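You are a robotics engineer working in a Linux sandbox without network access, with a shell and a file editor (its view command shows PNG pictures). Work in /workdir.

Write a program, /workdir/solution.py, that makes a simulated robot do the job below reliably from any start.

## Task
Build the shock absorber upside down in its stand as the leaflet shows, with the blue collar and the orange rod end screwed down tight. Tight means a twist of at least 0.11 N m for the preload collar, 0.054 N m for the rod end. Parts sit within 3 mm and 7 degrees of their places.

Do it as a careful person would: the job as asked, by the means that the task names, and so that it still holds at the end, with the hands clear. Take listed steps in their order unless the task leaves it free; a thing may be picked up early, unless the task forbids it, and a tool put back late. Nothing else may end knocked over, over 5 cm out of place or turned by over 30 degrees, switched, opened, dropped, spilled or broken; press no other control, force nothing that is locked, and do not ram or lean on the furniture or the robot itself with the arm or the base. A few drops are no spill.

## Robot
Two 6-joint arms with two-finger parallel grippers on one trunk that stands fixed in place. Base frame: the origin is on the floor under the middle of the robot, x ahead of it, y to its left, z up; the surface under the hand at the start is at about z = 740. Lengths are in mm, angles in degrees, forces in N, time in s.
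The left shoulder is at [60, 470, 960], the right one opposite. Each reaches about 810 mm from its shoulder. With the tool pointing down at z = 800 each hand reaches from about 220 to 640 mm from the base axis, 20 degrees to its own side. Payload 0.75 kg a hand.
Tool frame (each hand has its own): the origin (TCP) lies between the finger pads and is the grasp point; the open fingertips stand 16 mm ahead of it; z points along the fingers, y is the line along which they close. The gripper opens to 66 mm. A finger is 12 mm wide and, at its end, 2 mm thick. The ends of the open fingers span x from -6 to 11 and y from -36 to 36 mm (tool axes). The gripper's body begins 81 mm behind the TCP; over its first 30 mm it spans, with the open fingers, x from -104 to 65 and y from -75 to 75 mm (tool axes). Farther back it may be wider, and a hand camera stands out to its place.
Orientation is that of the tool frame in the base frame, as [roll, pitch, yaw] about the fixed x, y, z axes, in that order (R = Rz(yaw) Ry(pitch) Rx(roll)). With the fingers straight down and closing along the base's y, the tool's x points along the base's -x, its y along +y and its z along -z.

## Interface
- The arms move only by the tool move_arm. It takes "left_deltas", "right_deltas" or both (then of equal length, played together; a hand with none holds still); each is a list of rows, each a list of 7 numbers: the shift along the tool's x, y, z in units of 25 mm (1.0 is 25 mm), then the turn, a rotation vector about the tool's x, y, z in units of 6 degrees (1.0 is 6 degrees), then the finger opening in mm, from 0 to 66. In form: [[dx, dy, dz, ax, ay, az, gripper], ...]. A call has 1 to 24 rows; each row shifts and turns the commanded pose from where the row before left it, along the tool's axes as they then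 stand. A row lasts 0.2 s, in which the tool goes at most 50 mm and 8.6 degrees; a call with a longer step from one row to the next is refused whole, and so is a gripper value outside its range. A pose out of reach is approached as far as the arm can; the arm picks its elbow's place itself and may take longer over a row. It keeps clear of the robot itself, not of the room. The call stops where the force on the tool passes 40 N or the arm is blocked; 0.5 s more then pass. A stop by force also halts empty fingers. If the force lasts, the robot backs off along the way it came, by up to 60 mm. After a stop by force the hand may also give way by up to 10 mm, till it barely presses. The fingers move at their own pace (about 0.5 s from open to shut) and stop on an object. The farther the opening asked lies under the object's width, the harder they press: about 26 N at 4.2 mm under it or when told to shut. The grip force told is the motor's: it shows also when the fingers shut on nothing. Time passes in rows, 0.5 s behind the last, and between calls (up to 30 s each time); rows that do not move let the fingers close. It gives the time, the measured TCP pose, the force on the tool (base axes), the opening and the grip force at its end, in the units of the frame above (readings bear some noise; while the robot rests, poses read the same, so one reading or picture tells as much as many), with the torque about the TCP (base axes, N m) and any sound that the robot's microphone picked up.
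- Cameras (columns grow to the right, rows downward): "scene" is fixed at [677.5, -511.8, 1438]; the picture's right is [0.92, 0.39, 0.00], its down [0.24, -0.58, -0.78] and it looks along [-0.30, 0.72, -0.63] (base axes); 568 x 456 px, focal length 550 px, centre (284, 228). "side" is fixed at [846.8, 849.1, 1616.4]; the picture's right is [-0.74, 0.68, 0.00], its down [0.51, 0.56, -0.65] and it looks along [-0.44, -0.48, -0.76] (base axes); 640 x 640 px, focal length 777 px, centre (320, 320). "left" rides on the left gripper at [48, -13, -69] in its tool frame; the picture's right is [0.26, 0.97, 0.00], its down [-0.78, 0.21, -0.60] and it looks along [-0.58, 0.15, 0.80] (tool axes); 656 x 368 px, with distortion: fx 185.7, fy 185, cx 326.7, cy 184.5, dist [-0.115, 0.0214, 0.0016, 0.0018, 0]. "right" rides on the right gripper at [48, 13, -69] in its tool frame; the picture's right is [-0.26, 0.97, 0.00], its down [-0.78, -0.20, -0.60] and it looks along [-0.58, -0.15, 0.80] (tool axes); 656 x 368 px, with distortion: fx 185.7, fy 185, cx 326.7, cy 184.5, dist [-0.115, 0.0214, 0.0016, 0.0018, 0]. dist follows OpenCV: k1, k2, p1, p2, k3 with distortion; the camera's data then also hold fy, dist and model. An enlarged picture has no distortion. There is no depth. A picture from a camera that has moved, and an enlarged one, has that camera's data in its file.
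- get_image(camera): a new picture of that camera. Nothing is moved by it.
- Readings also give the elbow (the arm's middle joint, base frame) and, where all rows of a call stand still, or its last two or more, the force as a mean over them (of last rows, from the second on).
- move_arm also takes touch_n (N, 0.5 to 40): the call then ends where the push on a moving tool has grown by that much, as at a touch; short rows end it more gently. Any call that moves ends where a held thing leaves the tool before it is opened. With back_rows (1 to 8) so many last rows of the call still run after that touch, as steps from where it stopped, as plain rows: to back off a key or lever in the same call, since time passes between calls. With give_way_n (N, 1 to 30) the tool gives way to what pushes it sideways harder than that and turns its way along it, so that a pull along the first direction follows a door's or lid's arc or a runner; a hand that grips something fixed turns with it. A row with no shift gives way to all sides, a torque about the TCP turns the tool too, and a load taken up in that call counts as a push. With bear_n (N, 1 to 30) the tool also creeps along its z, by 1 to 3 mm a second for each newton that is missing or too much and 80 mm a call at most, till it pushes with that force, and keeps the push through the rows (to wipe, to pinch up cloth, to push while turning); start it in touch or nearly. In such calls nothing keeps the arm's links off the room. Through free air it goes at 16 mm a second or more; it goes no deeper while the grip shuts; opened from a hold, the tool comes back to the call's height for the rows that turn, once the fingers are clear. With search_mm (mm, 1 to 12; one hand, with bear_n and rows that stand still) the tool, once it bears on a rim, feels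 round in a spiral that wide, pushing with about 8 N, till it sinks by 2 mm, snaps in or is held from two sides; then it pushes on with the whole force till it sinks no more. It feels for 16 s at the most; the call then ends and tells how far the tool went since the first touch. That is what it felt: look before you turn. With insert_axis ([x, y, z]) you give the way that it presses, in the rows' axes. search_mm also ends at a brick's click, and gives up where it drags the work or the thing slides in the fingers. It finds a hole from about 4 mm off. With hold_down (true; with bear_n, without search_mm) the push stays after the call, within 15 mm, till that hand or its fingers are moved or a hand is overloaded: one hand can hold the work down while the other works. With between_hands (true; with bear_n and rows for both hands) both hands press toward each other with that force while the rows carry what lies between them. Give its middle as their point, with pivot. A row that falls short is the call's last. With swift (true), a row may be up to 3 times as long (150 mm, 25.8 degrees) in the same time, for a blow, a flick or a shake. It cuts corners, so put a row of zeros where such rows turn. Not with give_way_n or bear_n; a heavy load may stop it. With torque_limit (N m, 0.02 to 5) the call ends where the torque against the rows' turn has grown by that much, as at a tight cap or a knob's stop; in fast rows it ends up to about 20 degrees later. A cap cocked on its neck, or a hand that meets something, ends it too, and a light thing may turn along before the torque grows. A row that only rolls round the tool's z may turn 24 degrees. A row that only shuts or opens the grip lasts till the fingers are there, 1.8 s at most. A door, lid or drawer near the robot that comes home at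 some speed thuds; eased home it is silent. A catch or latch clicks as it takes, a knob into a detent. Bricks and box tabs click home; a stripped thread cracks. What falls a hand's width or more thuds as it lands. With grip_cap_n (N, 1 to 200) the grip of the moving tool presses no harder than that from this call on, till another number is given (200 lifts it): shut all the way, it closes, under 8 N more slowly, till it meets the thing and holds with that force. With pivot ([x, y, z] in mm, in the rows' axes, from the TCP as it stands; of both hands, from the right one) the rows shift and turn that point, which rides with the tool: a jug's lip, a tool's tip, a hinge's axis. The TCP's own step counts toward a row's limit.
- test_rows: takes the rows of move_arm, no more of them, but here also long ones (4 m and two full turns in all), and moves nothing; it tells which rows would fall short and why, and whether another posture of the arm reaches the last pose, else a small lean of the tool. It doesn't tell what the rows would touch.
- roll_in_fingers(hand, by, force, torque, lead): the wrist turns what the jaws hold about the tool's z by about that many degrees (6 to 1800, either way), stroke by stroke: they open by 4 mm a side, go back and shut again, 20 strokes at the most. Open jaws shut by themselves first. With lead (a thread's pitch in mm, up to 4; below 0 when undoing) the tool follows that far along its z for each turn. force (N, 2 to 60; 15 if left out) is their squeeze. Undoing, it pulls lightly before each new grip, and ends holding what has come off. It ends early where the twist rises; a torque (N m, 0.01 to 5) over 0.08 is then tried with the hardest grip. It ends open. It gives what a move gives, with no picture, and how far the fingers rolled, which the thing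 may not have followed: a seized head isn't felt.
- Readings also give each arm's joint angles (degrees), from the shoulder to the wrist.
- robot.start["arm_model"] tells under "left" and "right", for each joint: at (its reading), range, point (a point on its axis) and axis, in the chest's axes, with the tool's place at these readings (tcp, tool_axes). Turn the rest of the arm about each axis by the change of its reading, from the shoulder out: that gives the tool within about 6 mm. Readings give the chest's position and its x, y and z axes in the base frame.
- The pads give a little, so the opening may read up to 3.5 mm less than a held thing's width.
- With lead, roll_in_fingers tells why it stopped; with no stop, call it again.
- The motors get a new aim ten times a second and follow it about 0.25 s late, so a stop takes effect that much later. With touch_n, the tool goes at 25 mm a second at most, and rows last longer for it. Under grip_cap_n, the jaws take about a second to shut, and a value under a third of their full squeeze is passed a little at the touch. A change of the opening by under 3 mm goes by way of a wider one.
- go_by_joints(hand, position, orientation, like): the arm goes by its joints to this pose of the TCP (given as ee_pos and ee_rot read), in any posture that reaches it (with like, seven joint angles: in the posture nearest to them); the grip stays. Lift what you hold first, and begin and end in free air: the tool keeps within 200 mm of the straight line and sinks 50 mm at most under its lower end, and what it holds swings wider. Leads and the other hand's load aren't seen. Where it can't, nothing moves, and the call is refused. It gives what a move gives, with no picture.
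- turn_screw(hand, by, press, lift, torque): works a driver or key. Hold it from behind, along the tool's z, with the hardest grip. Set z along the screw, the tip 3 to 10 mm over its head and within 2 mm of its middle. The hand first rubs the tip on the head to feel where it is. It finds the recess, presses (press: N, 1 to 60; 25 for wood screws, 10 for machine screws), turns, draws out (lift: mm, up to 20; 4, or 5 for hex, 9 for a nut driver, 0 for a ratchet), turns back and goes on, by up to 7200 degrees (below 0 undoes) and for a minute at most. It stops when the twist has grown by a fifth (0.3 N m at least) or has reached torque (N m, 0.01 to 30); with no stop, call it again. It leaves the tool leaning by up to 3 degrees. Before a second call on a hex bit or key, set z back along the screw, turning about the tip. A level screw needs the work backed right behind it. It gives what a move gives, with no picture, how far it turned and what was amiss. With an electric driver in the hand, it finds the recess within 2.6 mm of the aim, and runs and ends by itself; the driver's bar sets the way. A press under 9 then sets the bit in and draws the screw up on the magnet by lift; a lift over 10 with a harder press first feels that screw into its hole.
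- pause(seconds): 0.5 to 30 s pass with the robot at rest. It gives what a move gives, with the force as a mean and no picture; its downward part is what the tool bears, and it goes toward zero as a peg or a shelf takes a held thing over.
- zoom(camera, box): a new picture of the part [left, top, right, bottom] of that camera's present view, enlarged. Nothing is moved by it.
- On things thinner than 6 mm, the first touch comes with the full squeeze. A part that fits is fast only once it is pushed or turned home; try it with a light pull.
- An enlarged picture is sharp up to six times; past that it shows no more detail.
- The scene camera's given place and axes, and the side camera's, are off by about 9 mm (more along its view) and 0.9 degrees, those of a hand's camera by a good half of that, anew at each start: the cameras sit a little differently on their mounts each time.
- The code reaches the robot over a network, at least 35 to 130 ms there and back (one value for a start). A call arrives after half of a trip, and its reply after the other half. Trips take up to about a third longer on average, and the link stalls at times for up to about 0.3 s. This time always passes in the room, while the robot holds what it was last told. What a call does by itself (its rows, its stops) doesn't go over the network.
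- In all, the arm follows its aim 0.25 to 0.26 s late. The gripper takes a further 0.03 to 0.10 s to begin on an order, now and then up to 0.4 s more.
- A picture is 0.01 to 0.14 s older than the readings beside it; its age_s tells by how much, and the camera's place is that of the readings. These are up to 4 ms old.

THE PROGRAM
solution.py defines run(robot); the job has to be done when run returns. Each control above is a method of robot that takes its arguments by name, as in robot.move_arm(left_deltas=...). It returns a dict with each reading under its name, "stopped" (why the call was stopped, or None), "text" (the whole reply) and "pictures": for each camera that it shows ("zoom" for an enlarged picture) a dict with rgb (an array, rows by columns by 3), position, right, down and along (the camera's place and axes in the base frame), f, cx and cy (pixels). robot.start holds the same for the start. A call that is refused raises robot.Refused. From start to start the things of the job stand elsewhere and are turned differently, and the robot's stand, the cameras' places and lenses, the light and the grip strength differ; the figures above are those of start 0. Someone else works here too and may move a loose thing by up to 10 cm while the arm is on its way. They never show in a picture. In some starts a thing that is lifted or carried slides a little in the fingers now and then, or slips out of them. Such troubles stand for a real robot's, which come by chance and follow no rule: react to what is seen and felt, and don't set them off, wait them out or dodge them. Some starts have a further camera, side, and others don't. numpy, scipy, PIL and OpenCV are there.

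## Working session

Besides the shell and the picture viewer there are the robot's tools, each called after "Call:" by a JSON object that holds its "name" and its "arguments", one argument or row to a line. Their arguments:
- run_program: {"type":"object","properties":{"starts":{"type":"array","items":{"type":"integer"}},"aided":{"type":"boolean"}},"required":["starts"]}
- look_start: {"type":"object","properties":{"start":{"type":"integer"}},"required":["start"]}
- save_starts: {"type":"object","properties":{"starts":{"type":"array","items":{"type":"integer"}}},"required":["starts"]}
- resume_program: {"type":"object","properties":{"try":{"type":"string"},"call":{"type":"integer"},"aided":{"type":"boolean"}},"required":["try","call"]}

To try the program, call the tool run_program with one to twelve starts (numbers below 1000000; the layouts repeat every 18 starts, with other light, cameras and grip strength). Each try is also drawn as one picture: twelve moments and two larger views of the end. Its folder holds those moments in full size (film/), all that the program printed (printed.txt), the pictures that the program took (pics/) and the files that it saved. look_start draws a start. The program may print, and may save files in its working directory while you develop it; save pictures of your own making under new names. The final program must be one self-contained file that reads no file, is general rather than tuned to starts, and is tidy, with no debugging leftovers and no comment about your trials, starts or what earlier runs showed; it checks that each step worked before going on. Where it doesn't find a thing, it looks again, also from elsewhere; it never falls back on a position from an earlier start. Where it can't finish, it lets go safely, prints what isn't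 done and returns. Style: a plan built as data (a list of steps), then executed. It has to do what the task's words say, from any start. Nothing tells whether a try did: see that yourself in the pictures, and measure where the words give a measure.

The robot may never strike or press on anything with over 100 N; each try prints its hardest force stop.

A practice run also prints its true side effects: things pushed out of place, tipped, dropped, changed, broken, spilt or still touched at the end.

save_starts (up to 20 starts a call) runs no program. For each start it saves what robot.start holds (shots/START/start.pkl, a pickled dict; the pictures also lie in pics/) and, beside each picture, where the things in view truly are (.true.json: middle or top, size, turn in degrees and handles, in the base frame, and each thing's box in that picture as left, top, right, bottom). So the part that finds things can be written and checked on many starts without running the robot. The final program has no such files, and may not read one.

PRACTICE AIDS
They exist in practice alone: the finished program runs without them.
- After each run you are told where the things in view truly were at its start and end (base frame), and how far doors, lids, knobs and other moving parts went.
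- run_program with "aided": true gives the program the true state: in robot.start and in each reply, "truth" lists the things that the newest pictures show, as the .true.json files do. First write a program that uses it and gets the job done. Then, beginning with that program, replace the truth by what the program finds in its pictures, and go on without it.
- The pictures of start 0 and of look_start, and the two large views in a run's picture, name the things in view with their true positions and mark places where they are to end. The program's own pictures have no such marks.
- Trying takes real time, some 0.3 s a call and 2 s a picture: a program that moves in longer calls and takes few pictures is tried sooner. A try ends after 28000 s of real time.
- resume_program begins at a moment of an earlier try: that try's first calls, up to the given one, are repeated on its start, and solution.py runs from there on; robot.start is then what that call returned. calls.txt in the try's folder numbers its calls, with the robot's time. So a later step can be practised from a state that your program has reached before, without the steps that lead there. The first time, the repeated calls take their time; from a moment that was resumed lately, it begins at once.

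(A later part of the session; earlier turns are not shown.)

```bash
cd /workdir; cat src/50_bench.py
```

```text
# ------------------------------------------------------ the bench, planning

def skin(shape, spacing):
    """Points spread over the sides and tops of a shape."""
    points = []
    for piece in (piece for piece in shape if not piece.flat):
        rings = piece.corners.reshape(2, -1, 3)
        sides = np.roll(rings, -1, 1) - rings

        def shares(length):
            return np.linspace(0, 1, int(length.max() / spacing) + 2)[:, None, None]

        lower, upper = ((ring + shares(norm(sides)) * side).reshape(-1, 3) for ring, side in zip(rings, sides))
        points += [upper + shares(norm(way)) * way for way in (lower - upper, upper.mean(0) - upper)]
    points = np.vstack([each.reshape(-1, 3) for each in points])
    points = points[np.argsort(-points[:, 2], kind="stable")]
    return points[np.unique(np.round(points / spacing), axis=0, return_index=True)[1]]


def levelled(pose):
    return shift([*origin(pose)[:2], TABLE]) @ turn(Z, yaw_of(pose))


def squared_up(kind, pose):
    """A thing's pose with a slight tilt taken out, and with its own y axis level if it is round."""
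    axis = axis_of(pose) * (-1 if kind.reversible and axis_of(pose)[2] < 0 else 1)
    tilt = angle_between(axis, Z)
    tilt -= wrap(tilt, 90) * (abs(wrap(tilt, 90)) < 7)
    frame = turn(Z, heading(axis)) @ turn(Y, tilt)
    if len(kind.yaws) > 1:
        frame = turn(swing(axis, axis_of(frame))) @ shift(-origin(pose)) @ pose
    return shift(kind.middle(pose)) @ frame @ shift(-Z * kind.height / 2)


def hovering(poses, height):
    """Tool poses raised, and drawn aside so that the camera sees past what the fingers hold."""
    return shift(Z * height - 22 * unit(poses[..., :3, 0] * [1, 1, 0])) @ poses


def backed(poses, distance):
    return poses @ shift(-Z * distance)


@dataclass
class Grasp:
    """A way to take a thing: place is the thing's pose, grip the tool's pose in the thing's frame."""

    cost: float
    arm: Arm = None
    place: np.ndarray = None
    grip: np.ndarray = None
    direct: bool = True         # whether it goes straight to its place, or is set down first


class Bench:
    """What is known to be on the bench, and the search for poses that keep clear of it."""

    CELL = 5
    ROWS, COLUMNS = np.arange(180, 680, CELL), np.arange(-480, 480, CELL)
    CELLS = grid(ROWS, COLUMNS, [TABLE])
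    SKINS = {kind: skin(kind.shape[kind is HOLDER:], 15 if kind is LEAFLET else 5)
             for kind in (STAND, HOLDER, LEAFLET, *PARTS)}

    def __init__(self):
        self.places = {}
        self.built = []
        self.builder = None
        self.room = np.zeros(len(self.CELLS))
        self.clutter = np.zeros((0, 3))

    def blinds(self, *but):
        return [(kind.shape, pose) for kind, pose in self.places.items() if kind in PARTS and kind not in but]

    def over(self, kind, points, margin):
        """Which points lie over a thing, or within margin of that."""
        if kind not in self.places:
            return np.zeros(points.shape[:-1], bool)
        frame = levelled(self.places[kind])
        corners = carry(inverse(frame) @ self.places[kind], kind.corners())[:, :2]
        local = carry(inverse(frame), points)[..., :2]
        return ((local > corners.min(0) - margin) & (local < corners.max(0) + margin)).all(-1)

    def floor(self, points, margin=1.5):
        return TABLE + np.maximum(6.0 * self.over(HOLDER, points, margin), 14.0 * self.over(STAND, points, margin))

    def rested(self, kind, pose):
        """A part's pose, squared up, and set on the floor under it unless it is aslant."""
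        pose = squared_up(kind, pose)
        lowest = carry(pose, kind.corners())[:, 2].min()
        floors = self.floor(kind.middle(pose) + grid((-4, 4), (-4, 4), [0]), 0)
        aslant = abs(wrap(angle_between(axis_of(pose), Z), 90)) > 1
        level = np.clip(lowest, TABLE, TABLE + 6) if aslant else floors[abs(floors - lowest).argmin()]
        return shift(Z * (level + kind.corners()[:, 2].min() * abs(axis_of(pose)[2]) - lowest)) @ pose

    def chart(self, views):
        """Map the bare bench and, with a guess at its height, whatever else lies there."""
        seen, bare, coloured = np.zeros((3, len(self.CELLS)), bool)
        for view in views:
            shown, pixels = view.shows(self.CELLS), view.project(self.CELLS)[None]
            seen |= shown
            bare |= shown & (sample(view.colour("bench"), pixels)[0] > 0.5)
            coloured |= shown & (sample(view.colour("yellow") + view.colour("blue"), pixels)[0] > 0.5)
        known = np.any([self.over(kind, self.CELLS, 10) for kind in self.places], 0)

        def patches(cells):
            image = cells.reshape(len(self.ROWS), -1).astype(np.uint8)
            return cv2.morphologyEx(image, cv2.MORPH_OPEN, np.ones((3, 3), np.uint8))

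        self.room = self.CELL * cv2.distanceTransform(1 - patches(~bare & ~known), cv2.DIST_L2, 5).ravel()
        clutter = patches(seen & ~bare & ~known)
        clutter[1::2] = clutter[:, 1::2] = 0
        clutter = clutter.ravel() > 0
        self.clutter = np.vstack([self.CELLS[clutter] + 12 * Z, self.CELLS[clutter & ~coloured] + 42 * Z])

    def clearance(self, arm, angles, opening, points, load=()):
        """How near the hand, its load (pieces in the tool's frame) and the arm come to points, up to 40 mm."""
        pieces = gripper(opening) + list(load)
        normals, offsets = np.vstack([p.normals for p in pieces]), np.concatenate([p.offsets for p in pieces])
        high = points[points[:, 2] > TABLE + 100]
        result = []
        for elbow, pose in zip(*arm.linkage.joints(angles)):
            local = (points - origin(pose)) @ pose[:3, :3]
            local = local[(local[:, 2] < (100 if load else 40)) & (norm(local[:, :2]) < 150)]
            nearest = (local @ normals.T - offsets).reshape(-1, 6).max(1).min(initial=40)
            wrist = carry(pose, -Z * arm.linkage.tool)
            for a, b, radius in ((arm.linkage.shoulder, elbow, 45), (elbow, wrist, 35)):
                along = np.clip((high - a) @ (b - a) / norm(b - a) ** 2, 0, 1)
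                nearest = (norm(high - a - np.outer(along, b - a)) - radius).min(initial=nearest)
            result.append(nearest)
        return np.array(result)

    def solids(self, *but):
        return np.vstack([np.zeros((0, 3))] + [carry(pose, self.SKINS[kind])
                                               for kind, pose in self.places.items() if kind not in but])

    def cost(self, arm, poses, opening, *but):
        """How awkward and how tight tool poses are; infinite where they are impossible."""
        angles = arm.linkage.angles(poses.reshape(-1, 4, 4))
        corners = np.vstack([piece.corners for piece in gripper(opening)])
        placed = carry(poses.reshape(-1, 4, 4), corners)
        above = placed[..., 2] - self.floor(placed) - np.where(corners[:, 2] > 0, 0, 6)
        cost = arm.strain(angles) + np.where(above.min(1) > -0.7, 2 * ramp(above.min(1), 1.2, -0.7), np.inf)
        leaflet = self.solids(*(kind for kind in self.places if kind is not LEAFLET))
        for points, least, ample, weight in ((leaflet, 4, 35, 4), (self.solids(LEAFLET, *but), 0.3, 9, 4),
                                             (self.clutter, -np.inf, 14, 8)):
            possible = np.isfinite(cost)
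            if possible.any():
                clear = self.clearance(arm, angles[possible], opening, points)
                cost[possible] += np.where(clear > least, weight * ramp(clear, ample, max(least, -6)) ** 2, np.inf)
        return cost.reshape(poses.shape[:-2])

    def route(self, arm, goal):
        """Joint angles that lead to a pose: directly where there is room, else over the top."""
        load = []
        if arm.load:
            load = [slab(0, arm.load.height, 2 * arm.load.radius, 2 * arm.load.radius, at=arm.load_pose)]

        heights = np.arange(min(origin(arm.pose)[2], origin(goal)[2]) + 30, 1130, 30)
        detours = [[]] + [[arm.raised(arm.pose, height), arm.raised(goal, height)] for height in heights]
        points, routes = np.vstack([self.solids(), self.clutter + 20 * Z]), []
        for detour in detours:
            stops = np.vstack([arm.angles, arm.linkage.angles(np.array(detour + [goal]))])
            path = np.vstack([np.linspace(a, b, int(abs(b - a) @ [0.3, 0.3, 0.2, 0.15, 0.15, 0.15]) + 2)[1:]
                              for a, b in zip(stops, stops[1:])])
            both = np.linspace(np.vstack([arm.angles, path[:-1]]), path, 4, axis=1).reshape(-1, 6)
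            lowest = carry(arm.linkage.pose(both), np.vstack([p.corners for p in gripper(arm.gap) + load]))
            clear = np.minimum(self.clearance(arm, both, arm.gap, points, load), lowest[..., 2].min(1) - TABLE - 6)
            if clear.min() >= min(22, clear[0] - 2, clear[-1] - 2):
                return path
            routes.append((clear.min(), path))
        clear, path = max(routes, key=lambda route: route[0])
        if clear < 2:
            raise Trouble(f"there is no free way for the {arm.hand} arm")
        return path

    def seated(self, kind):
        """The pose that a part has in its place."""
        if kind is BODY or BODY not in self.built:
            return self.places[STAND] @ shift(Z * HANDLING[kind].level)
        return self.places[BODY] @ shift(Z * (HANDLING[kind].level - HANDLING[BODY].level))

    def way_in(self, kind):
        """How far over its place a part meets the slot or the tip of the shaft."""
        return (STAND.height if kind is BODY else HANDLING[BODY].level + BODY.height) - HANDLING[kind].level

    def mounting_costs(self, arm, kind, grips):
        """The turns in which a part can go to its place, and the cost of each with each grip."""
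        handling = HANDLING[kind]
        targets = self.seated(kind) @ turn(Z, np.arange(0, 360, 180 if kind is BODY else 15))
        down = shift(Z * handling.thread) @ targets[:, None] @ grips
        entry = shift(Z * (self.way_in(kind) + 10)) @ targets[:, None] @ grips
        stages = [down, entry, hovering(entry, 8)]
        if kind is ROD_END:
            stages += [down @ turn(Z, angle) for angle in (30, 60, 90)]
        return targets, np.max([self.cost(arm, stage, max(handling.widths) + 14, kind) for stage in stages], 0)

    def resting_costs(self, arm, kind, grips):
        """Upright poses on the bare bench within the builder's reach, and the cost of each with each grip."""
        usable = (self.room >= 20) & (self.builder.distance(self.CELLS) < 572) & (self.CELLS[:, 0] > 255)
        cells, room = self.CELLS[usable], self.room[usable]
        for margin in range(60, 15, -10):
            for other in (other for other in self.places if other is not kind):
                taken = self.over(other, cells, margin + (60 if other is LEAFLET else -5 if other is HOLDER else 5))
                room = np.where(taken, np.minimum(room, margin - 10), room)
        scores = (6 * ramp(room, 55, 10) ** 2 + 2 * ramp(self.builder.distance(cells), 520, 572) ** 2
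                  + 4 * ramp(arm.distance(cells), 540, 720) + norm(cells - origin(self.places.get(kind, arm.pose))) / 200)
        scores[room < 20] = np.inf
        spots = []
        while len(spots) < 4 and np.isfinite(scores).any():
            spots.append((cells[scores.argmin()], scores.min()))
            scores[norm(cells - spots[-1][0]) < 50] = np.inf
        if not spots:
            raise Trouble(f"there is no room to set the {kind.name} down")
        tilts = np.arange(-HANDLING[kind].rights, HANDLING[kind].rights + 1, 10)
        ways = list(product(spots, range(0, 360, 30), tilts))
        targets = np.array([shift(spot + Z * kind.radius * np.sin(np.radians(abs(tilt))))
                            @ turn(Z, yaw) @ turn(grips[0, :3, 1], tilt) for (spot, _), yaw, tilt in ways])
        extra = np.array([score + abs(tilt) / 4 for (_, score), _, tilt in ways])
        down = targets[:, None] @ grips
        above = arm.strain(arm.linkage.angles(hovering(down, 50)))
        return targets, np.maximum(self.cost(arm, down, max(HANDLING[kind].widths) + 14, kind), above) + extra[:, None]

    def grasp(self, arm, kind, placing_costs, most_lean):
        """The cheapest way for an arm to take a thing, counting what it then costs to put it down."""
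        handling, place = HANDLING[kind], squared_up(kind, self.places[kind])
        ends = [place]
        if kind.reversible and axis_of(place)[2] < 0.5:
            ends.append(place @ shift(Z * kind.height) @ DOWN)
        best = Grasp(np.inf)
        leans = sorted(np.arange(-most_lean, most_lean + 1, 10), key=abs)
        for lean, shallower, end in product(leans, (0, 2, 4), ends):
            extra = (lean / 18) ** 2 + 0.6 * shallower
            if extra >= best.cost:
                continue
            grips = handling.grips(lean, shallower)
            tools = end @ grips
            stages = (tools, backed(tools, 25), backed(tools, 90), shift(Z * 35) @ tools)
            costs = np.max([self.cost(arm, stage, max(handling.widths) + 14, kind) for stage in stages], 0)
            costs += extra + (np.degrees(tools[:, 2, 1]) / 7) ** 2 + (handling.width(grips) - handling.widths[1]) / 2
            if costs.min() < best.cost:
                costs += placing_costs(arm, kind, grips if kind is BODY else grips[:1])[1].min(0)
            if costs.min() < best.cost:
                best = Grasp(costs.min(), arm, end, grips[costs.argmin()])
        return best

    def rolling_costs(self, kind, place):
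        """The builder's upright grips on a threaded part, from its first tool roll to its last, and their costs."""
        tool = shift(carry(place, Z * HANDLING[kind].hold) + Z * HANDLING[kind].pad()[2]) @ turn(Z, yaw_of(place)) @ DOWN
        roll = self.builder.linkage.angles(tool)[5] - self.builder.offsets[5]
        tools = tool @ turn(Z, np.arange(np.ceil(-16.2 - roll / 10), 17 - roll / 10) * 10)
        return tools, self.cost(self.builder, tools, max(HANDLING[kind].widths) + 14, STAND, *PARTS)

    def stroke(self, kind):
        """The tool's pose at the start of a long, free stroke on a part on the shock, and the stroke's angle."""
        tools, costs = self.rolling_costs(kind, self.places[kind])
        sides = np.round(abs(wrap(yaw_of(tools) - yaw_of(self.places[kind]), 180)) / 10)
        extra = np.select([sides == 0, sides == 9], [0, 2], np.inf) if kind is ROD_END else 0 * sides
        cost, first, last = min((costs[first:last + 1].max() + extra[first] + 100 / (last - first), first, last)
                                for last in range(len(tools)) for first in range(last - 2))
        if not np.isfinite(cost):
            raise Trouble(f"there is no room to turn the {kind.name}")
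        return tools[first], 10 * (last - first)

    def viewpoints(self):
        """Up to three poses from which the builder can look down on the shock, the handiest first."""
        arm = self.builder
        poses = hovering(self.rolling_costs(ROD_END, self.seated(ROD_END))[0], 30)
        poses = np.array([arm.raised(pose, 0) for pose in poses])
        rolls = arm.linkage.angles(poses)[:, 5]
        costs = self.cost(arm, poses, 66, STAND, *PARTS) + abs(rolls - arm.angles[5]) / 100
        chosen = []
        while len(chosen) < 3 and np.isfinite(costs).any():
            chosen.append(poses[costs.argmin()])
            costs[abs(rolls - rolls[costs.argmin()]) < 45] = np.inf
        return chosen

    def stand_shift(self):
        """The shift of the stand, none or just under 40 mm, that gives the builder room and reach to screw."""
        stand = self.places[STAND]
        others = np.vstack([self.solids(STAND), self.clutter, carry(self.places[HOLDER], skin(HOLDER.shape, 10))])
        others = others[others[:, 2] < TABLE + 20]

        def cost(way):
            place = shift(way) @ stand
            room = norm(np.maximum(abs(carry(inverse(place), others)[:, :2]) - [44, 32], 0)).min() - 4
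            rolling = [np.minimum(self.rolling_costs(kind, place @ shift(Z * HANDLING[kind].level))[1], 10).mean()
                       for kind in (COLLAR, ROD_END)]
            return sum(rolling) + (3.5 + 6 * ramp(room, 10, 0) if way.any() else 0)

        ways = [np.zeros(3)]
        if cost(ways[0]) > 3.5:
            ways += list(carry(turn(Z, np.arange(0, 360, 15)), X * 39))
        return min(ways, key=cost)
```

```bash
cd /workdir; sed -n 1,290p src/60_job.py
```

```text
# --------------------------------------------------------------------- job

# Where a hand looks out from, above everything on the bench: x, y to its own side, lean, and yaw to that side.
LOOKOUTS = ((300, 150, 0, -15), (380, 110, 5, -15), (430, 130, 15, -15))
TURNED_LOOKOUTS = ((390, 95, 0, 30), (440, 170, 0, -100))
FAR_LOOKOUTS = ((260, 330, 0, 0), (450, 330, 10, 0), (500, 220, 25, -30), (440, 170, 0, 150))
OVER_SHOCK = TABLE + 175
PARKED = (295, 380, 0, -25)
TILES = ((137, 0, 347, 180), (307, 0, 517, 180))
WIDE = (137, 0, 517, 210)
NEARBY = grid(range(-8, 9), range(-8, 9), [0]) * 1.5
GLIMPSED, SEEN, CLEARLY_SEEN = 0.2, 0.35, 0.55


def lookout(arm, x, y, lean, yaw, height=1045):
    return shift([x, arm.side * y, height]) @ turn(Z, arm.side * yaw) @ turn(Y, -lean) @ DOWN


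class Job:
    def __init__(self, robot):
        self.arms = [Arm(robot, hand) for hand in ("left", "right")]
        self.bench = Bench()
        self.places = self.bench.places
        self.stand_slid = False
        self.turned = {}
        self.free_twists = [0.03]   # read while a thread ran freely: the wrist's own friction

    # ---- moving about

    def travel(self, arm, goal):
        """Take an arm to a pose, with the other one out of the way."""
        for other in self.arms:
            if other is not arm:
                self.park(other)
        arm.follow(self.bench.route(arm, goal))

    def park(self, arm):
        goal = lookout(arm, *PARKED, height=1090)
        if norm(origin(arm.pose) - origin(goal)) > 30:
            arm.follow(self.bench.route(arm, goal))

    def raise_hands(self):
        for arm in self.arms:
            arm.move(shift(Z * max(0, 1060 - origin(arm.pose)[2])) @ arm.pose)

    def let_go(self):
        for arm in self.arms:
            if arm.load:
                self.set_down(arm)

    def withdraw(self):
        for arm in self.arms:
            self.park(arm)

    # ---- looking

    def calibrate(self):
        sightings = []
        for arm in self.arms:
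            mounted, before = False, len(sightings)
            for where in LOOKOUTS[::-1] + TURNED_LOOKOUTS:
                self.travel(arm, lookout(arm, *where))
                mounted = mounted or arm.find_mount()
                wide = arm.view(WIDE)
                for kind in (STAND, HOLDER) if mounted else ():
                    sure, pose = spot(wide, kind)
                    if sure > GLIMPSED:
                        view = arm.look(carry(pose, kind.corners()), 8)
                        sure, pose = refine(view, kind, [pose], np.array([10, 10, 10, 4, 4, 4]))
                    if sure > CLEARLY_SEEN:
                        sightings.append((arm, kind, arm.pose, pose))
            if len(sightings) < before + 2:
                raise Trouble(f"the {arm.hand} camera saw too little of the stand and the holder")
        calibrate(sightings)

    def survey(self, *wanted):
        """Find all loose things; where a wanted one is missing, look from farther afield too."""
        loose = [kind for kind in (STAND, HOLDER, LEAFLET, BODY, SPRING, COLLAR, ROD_END, SEAT, BUMP_STOP)
                 if kind not in self.bench.built and (kind in PARTS or kind not in self.places)]
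        views = []
        for lookouts in (LOOKOUTS, TURNED_LOOKOUTS + FAR_LOOKOUTS):
            for arm in sorted(self.arms, key=lambda arm: abs(origin(arm.pose)[1])):
                arm.opening = 66
                for where in lookouts:
                    self.travel(arm, lookout(arm, *where))
                    views += [arm.view(box) for box in TILES]
            for kind in loose:
                self.places.pop(kind, None)
            missing = [kind for kind in loose if not self.recognise(kind, views) and kind in (wanted or loose)]
            if not missing:
                break
        self.bench.chart([view.behind(self.bench.blinds()) for view in views])
        if missing:
            raise Trouble("cannot find the " + ", ".join(kind.name for kind in missing))
        self.bench.builder = min(self.arms, key=lambda arm: arm.distance(origin(self.places[STAND])))

    def recognise(self, kind, views):
        """Note where a thing shows best in these views. Gives whether it shows at all."""
        def allowed(point):
            return on_bench(point) and not (kind is COLLAR and self.bench.over(STAND, point, -22))

        blinds = self.bench.blinds(kind) if kind in PARTS else []
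        sure, pose = ranked(spot(view.behind(blinds), kind, allowed) for view in views)[0]
        if sure > SEEN:
            self.places[kind] = self.bench.rested(kind, pose) if kind in PARTS else levelled(pose)
        return sure > SEEN

    def examine(self, arm, kind, any_way_up=False):
        """Measure a loose thing from close by. Gives how far it is from where it was thought to be."""
        old = self.places[kind]
        view = arm.look(carry(old, kind.corners()), 14).behind(self.bench.blinds(kind))
        guesses, spread = [old], np.array([5, 5, 0.3, 0.3, 0.3, 8 * (kind is not BODY)])
        if any_way_up:
            middle = kind.middle(old)
            guesses += [shift([*middle[:2], self.bench.floor(middle)]) @ pose for pose in kind.attitudes(True)]
        if any_way_up or angle_between(axis_of(old), Z) > 5:
            spread = np.array([5, 5, 1, 5, 5, 15])
        sure, pose = refine(view, kind, guesses, spread, shifts=NEARBY)
        if sure > SEEN:
            self.places[kind] = self.bench.rested(kind, pose) if any_way_up else pose
            return norm(kind.middle(pose) - kind.middle(old))
        if not self.recognise(kind, [arm.view(WIDE)]):
            if kind in PARTS:
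                del self.places[kind]
            raise Trouble(f"the {kind.name} is not where it was")
        return np.inf

    def examine_stand(self, arm):
        """Measure the stand, and the shock in it, as this arm sees them from where it is."""
        old = levelled(self.places[STAND])
        blinds, spread = self.bench.blinds() + arm.blinds(), np.array([5, 5, 3, 0.03, 0.03, 10])
        view = arm.look(carry(old, STAND.corners()), 10).behind(blinds)
        sure, pose = refine(view, STAND, [old], spread, 4, NEARBY)
        if sure < CLEARLY_SEEN:
            elsewhere, guess = spot(arm.look(carry(old, STAND.corners()), 110).behind(arm.blinds()), STAND)
            if elsewhere > GLIMPSED:
                view = arm.look(carry(guess, STAND.corners()), 10).behind(arm.blinds())
                sure, pose = ranked([(sure, pose), refine(view, STAND, [levelled(guess)], spread, 4, NEARBY)])[0]
        if sure < SEEN:
            raise Trouble("the stand is not where it was")
        moved = pose @ inverse(self.places[STAND])
        for kind in (STAND, *self.bench.built):
            self.places[kind] = moved @ self.places[kind]

    def examine_shaft(self, arm):
        """Measure how the body leans in its slot."""
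        body = self.bench.seated(BODY)
        view = arm.look(carry(body, BODY.corners()), 8).behind(self.bench.blinds(BODY) + arm.blinds())
        self.places[BODY] = fit([(view, BODY.shape[1:])], body, np.array([0.1, 0.1, 0.1, 0.2, 0.2, 0]), body, 1.5)

    def examine_load(self, arm):
        """Measure how the held part sits in the fingers."""
        kind = arm.load
        if not arm.holds():
            raise Trouble(f"the {kind.name} has slipped from the fingers")
        view = arm.look(carry(arm.pose @ arm.load_pose, kind.corners()), 6)
        held, pad = arm.pose @ arm.load_pose, carry(arm.pose, HANDLING[kind].pad())
        slides = grid(range(-5, 6), [0], range(-5, 6)) @ arm.pose[:3, :3].T
        spread = np.array([2, 0.1, 2, 0.1, 3, 0.1])
        sure, pose = refine(view, kind, [held], spread, 1.5, axes=arm.pose)
        if sure < CLEARLY_SEEN:
            guesses = [turned_about(held, pad, arm.pose[:3, 1] * angle) for angle in range(-30, 31, 10)]
            sure, pose = ranked([(sure + 0.05, pose), refine(view, kind, guesses, spread, 2, slides, arm.pose)])[0]
        if sure > GLIMPSED:
            arm.load_pose = inverse(arm.pose) @ pose

    def examine_mounted(self, arm, kind, heights):
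        """Look for a part on the shock, about these heights over its place. Gives whether it is there."""
        seated = self.bench.seated(kind)
        guesses = seated @ shift(np.outer(heights, Z))
        view = arm.look(carry(guesses, kind.corners()), 10).behind(self.bench.blinds(kind))
        if kind is BODY:
            view.blinds.append((STAND.shape, self.places[STAND]))
        if kind is ROD_END:
            guesses = [guess @ turn(Z, yaw) for guess in guesses for yaw in kind.yaws]
        sure, pose = refine(view, kind, guesses, np.array([0.5, 0.5, 2, 0.5, 0.5, 15 * (kind is ROD_END)]))
        there = sure > SEEN and norm(origin(inverse(seated) @ pose)[:2]) < 4
        if there:
            self.places[kind] = pose
        return there

    def inspect(self, kind):
        """Look for a part on the shock, from several sides if need be. Gives its height over its place, or None."""
        arm = self.bench.builder
        heights = [HANDLING[kind].thread]
        for viewpoint in self.bench.viewpoints():
            self.travel(arm, viewpoint)
            self.examine_stand(arm)
            if self.examine_mounted(arm, kind, heights):
                return origin(inverse(self.bench.seated(kind)) @ self.places[kind])[2]
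            heights = np.arange(0, self.bench.way_in(kind) + 5, 5)
        return None

    # ---- taking and putting

    def choose_grasp(self, kind):
        """Take a part straight to its place where that is easy; else have either arm set it down handier first."""
        bench = self.bench
        if kind is STAND:
            return bench.grasp(bench.builder, kind, lambda *_: (None, np.zeros(1)), HANDLING[kind].lean)
        grasps = [bench.grasp(arm, kind, bench.mounting_costs, HANDLING[kind].lean)
                  for arm in (self.arms if kind is BODY else [bench.builder])]
        if kind is not BODY and grasps[0].cost > 8:
            for arm in self.arms:
                grasp = bench.grasp(arm, kind, bench.resting_costs, 60)
                grasps.append(replace(grasp, cost=grasp.cost + 8, direct=False))
        return min(grasps, key=lambda grasp: grasp.cost)

    def approach(self, kind):
        """Bring open fingers close over a thing that has been seen twice in the same place."""
        examined = False
        for _ in range(8):
            grasp = self.choose_grasp(kind)
            if grasp.arm is None:
                raise Trouble(f"no hand can get at the {kind.name}")
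            arm, self.places[kind] = grasp.arm, grasp.place
            arm.opening = float(HANDLING[kind].width(grasp.grip)) + 14
            self.travel(arm, backed(grasp.place @ grasp.grip, 90))
            if not examined:
                examined = self.examine(arm, kind, kind not in (STAND, BODY)) < 15
                if kind is BODY:
                    self.align_with_holder(arm)
                continue
            arm.move(backed(grasp.place @ grasp.grip, 28))
            examined = self.examine(arm, kind) < 5
            if examined:
                return grasp
        raise Trouble(f"the {kind.name} does not stay put")

    def align_with_holder(self, arm):
        """A body standing in the holder hides its tab, which lies along the holder."""
        if axis_of(self.places[BODY])[2] > 0.9:
            self.examine(arm, HOLDER)
            self.places[BODY] = shift(origin(self.places[BODY])) @ turn(Z, yaw_of(self.places[HOLDER]))

    def take(self, kind):
        """Grip a thing where it lies."""
        grasp = self.approach(kind)
        arm, pad = grasp.arm, HANDLING[kind].pad()

        def goal():
            place = self.places[kind]
            if len(kind.yaws) == 1:
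                place = shift(kind.middle(place) - kind.middle(grasp.place)) @ grasp.place
            return place @ grasp.grip

        arm.settle(backed(goal(), 18), pad, 2)
        arm.move(backed(goal(), 5), 6)
        arm.settle(goal(), pad)
        if self.examine(arm, kind) > 4:
            raise Trouble(f"the {kind.name} has moved")
        arm.settle(goal(), pad)
        held = inverse(arm.pose) @ goal() @ inverse(grasp.grip)
        held[1, 3] = inverse(grasp.grip)[1, 3]
        arm.grip(0)
        arm.load, arm.load_pose = kind, held
        if not arm.holds():
            raise Trouble(f"the fingers missed the {kind.name}")
        return grasp

    def lift(self, arm):
        kind = arm.load
        start, foot = arm.pose, origin(arm.load_pose)
        del self.places[kind]
        for height in (6, 12, 18) if kind is BODY else ():
            arm.nudge(foot, carry(start, foot) - carry(arm.pose, foot), (origin(arm.pose) - origin(start))[2] - height)
        arm.move(shift(Z * 35) @ start, 10)
        self.examine_load(arm)

    def set_down(self, arm):
        """Stand the held part upright on a bare spot."""
        kind = arm.load
        for _ in range(2):
            targets, costs = self.bench.resting_costs(arm, kind, inverse(arm.load_pose)[None])
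            if not np.isfinite(costs.min()):
                raise Trouble(f"the {kind.name} cannot be set down as it is held")
            target, before = targets[costs.argmin()], arm.load_pose
            self.travel(arm, shift(Z * 30) @ target @ inverse(arm.load_pose))
            self.examine_load(arm)
            if angle_between(axis_of(before), axis_of(arm.load_pose)) < 5:
                break
        arm.move(shift(Z * 12) @ target @ inverse(arm.load_pose), 8)
        arm.lower(origin(arm.load_pose), shift(origin(target)), origin(target)[2] - 0.5, 3, 5)
        arm.release(14)
        self.places[kind] = levelled(target)
        arm.move(backed(arm.pose, 50), 12)

    def insert(self, arm):
        """Lower the held part into its place and let go of it there."""
        kind, handling = arm.load, HANDLING[arm.load]
```

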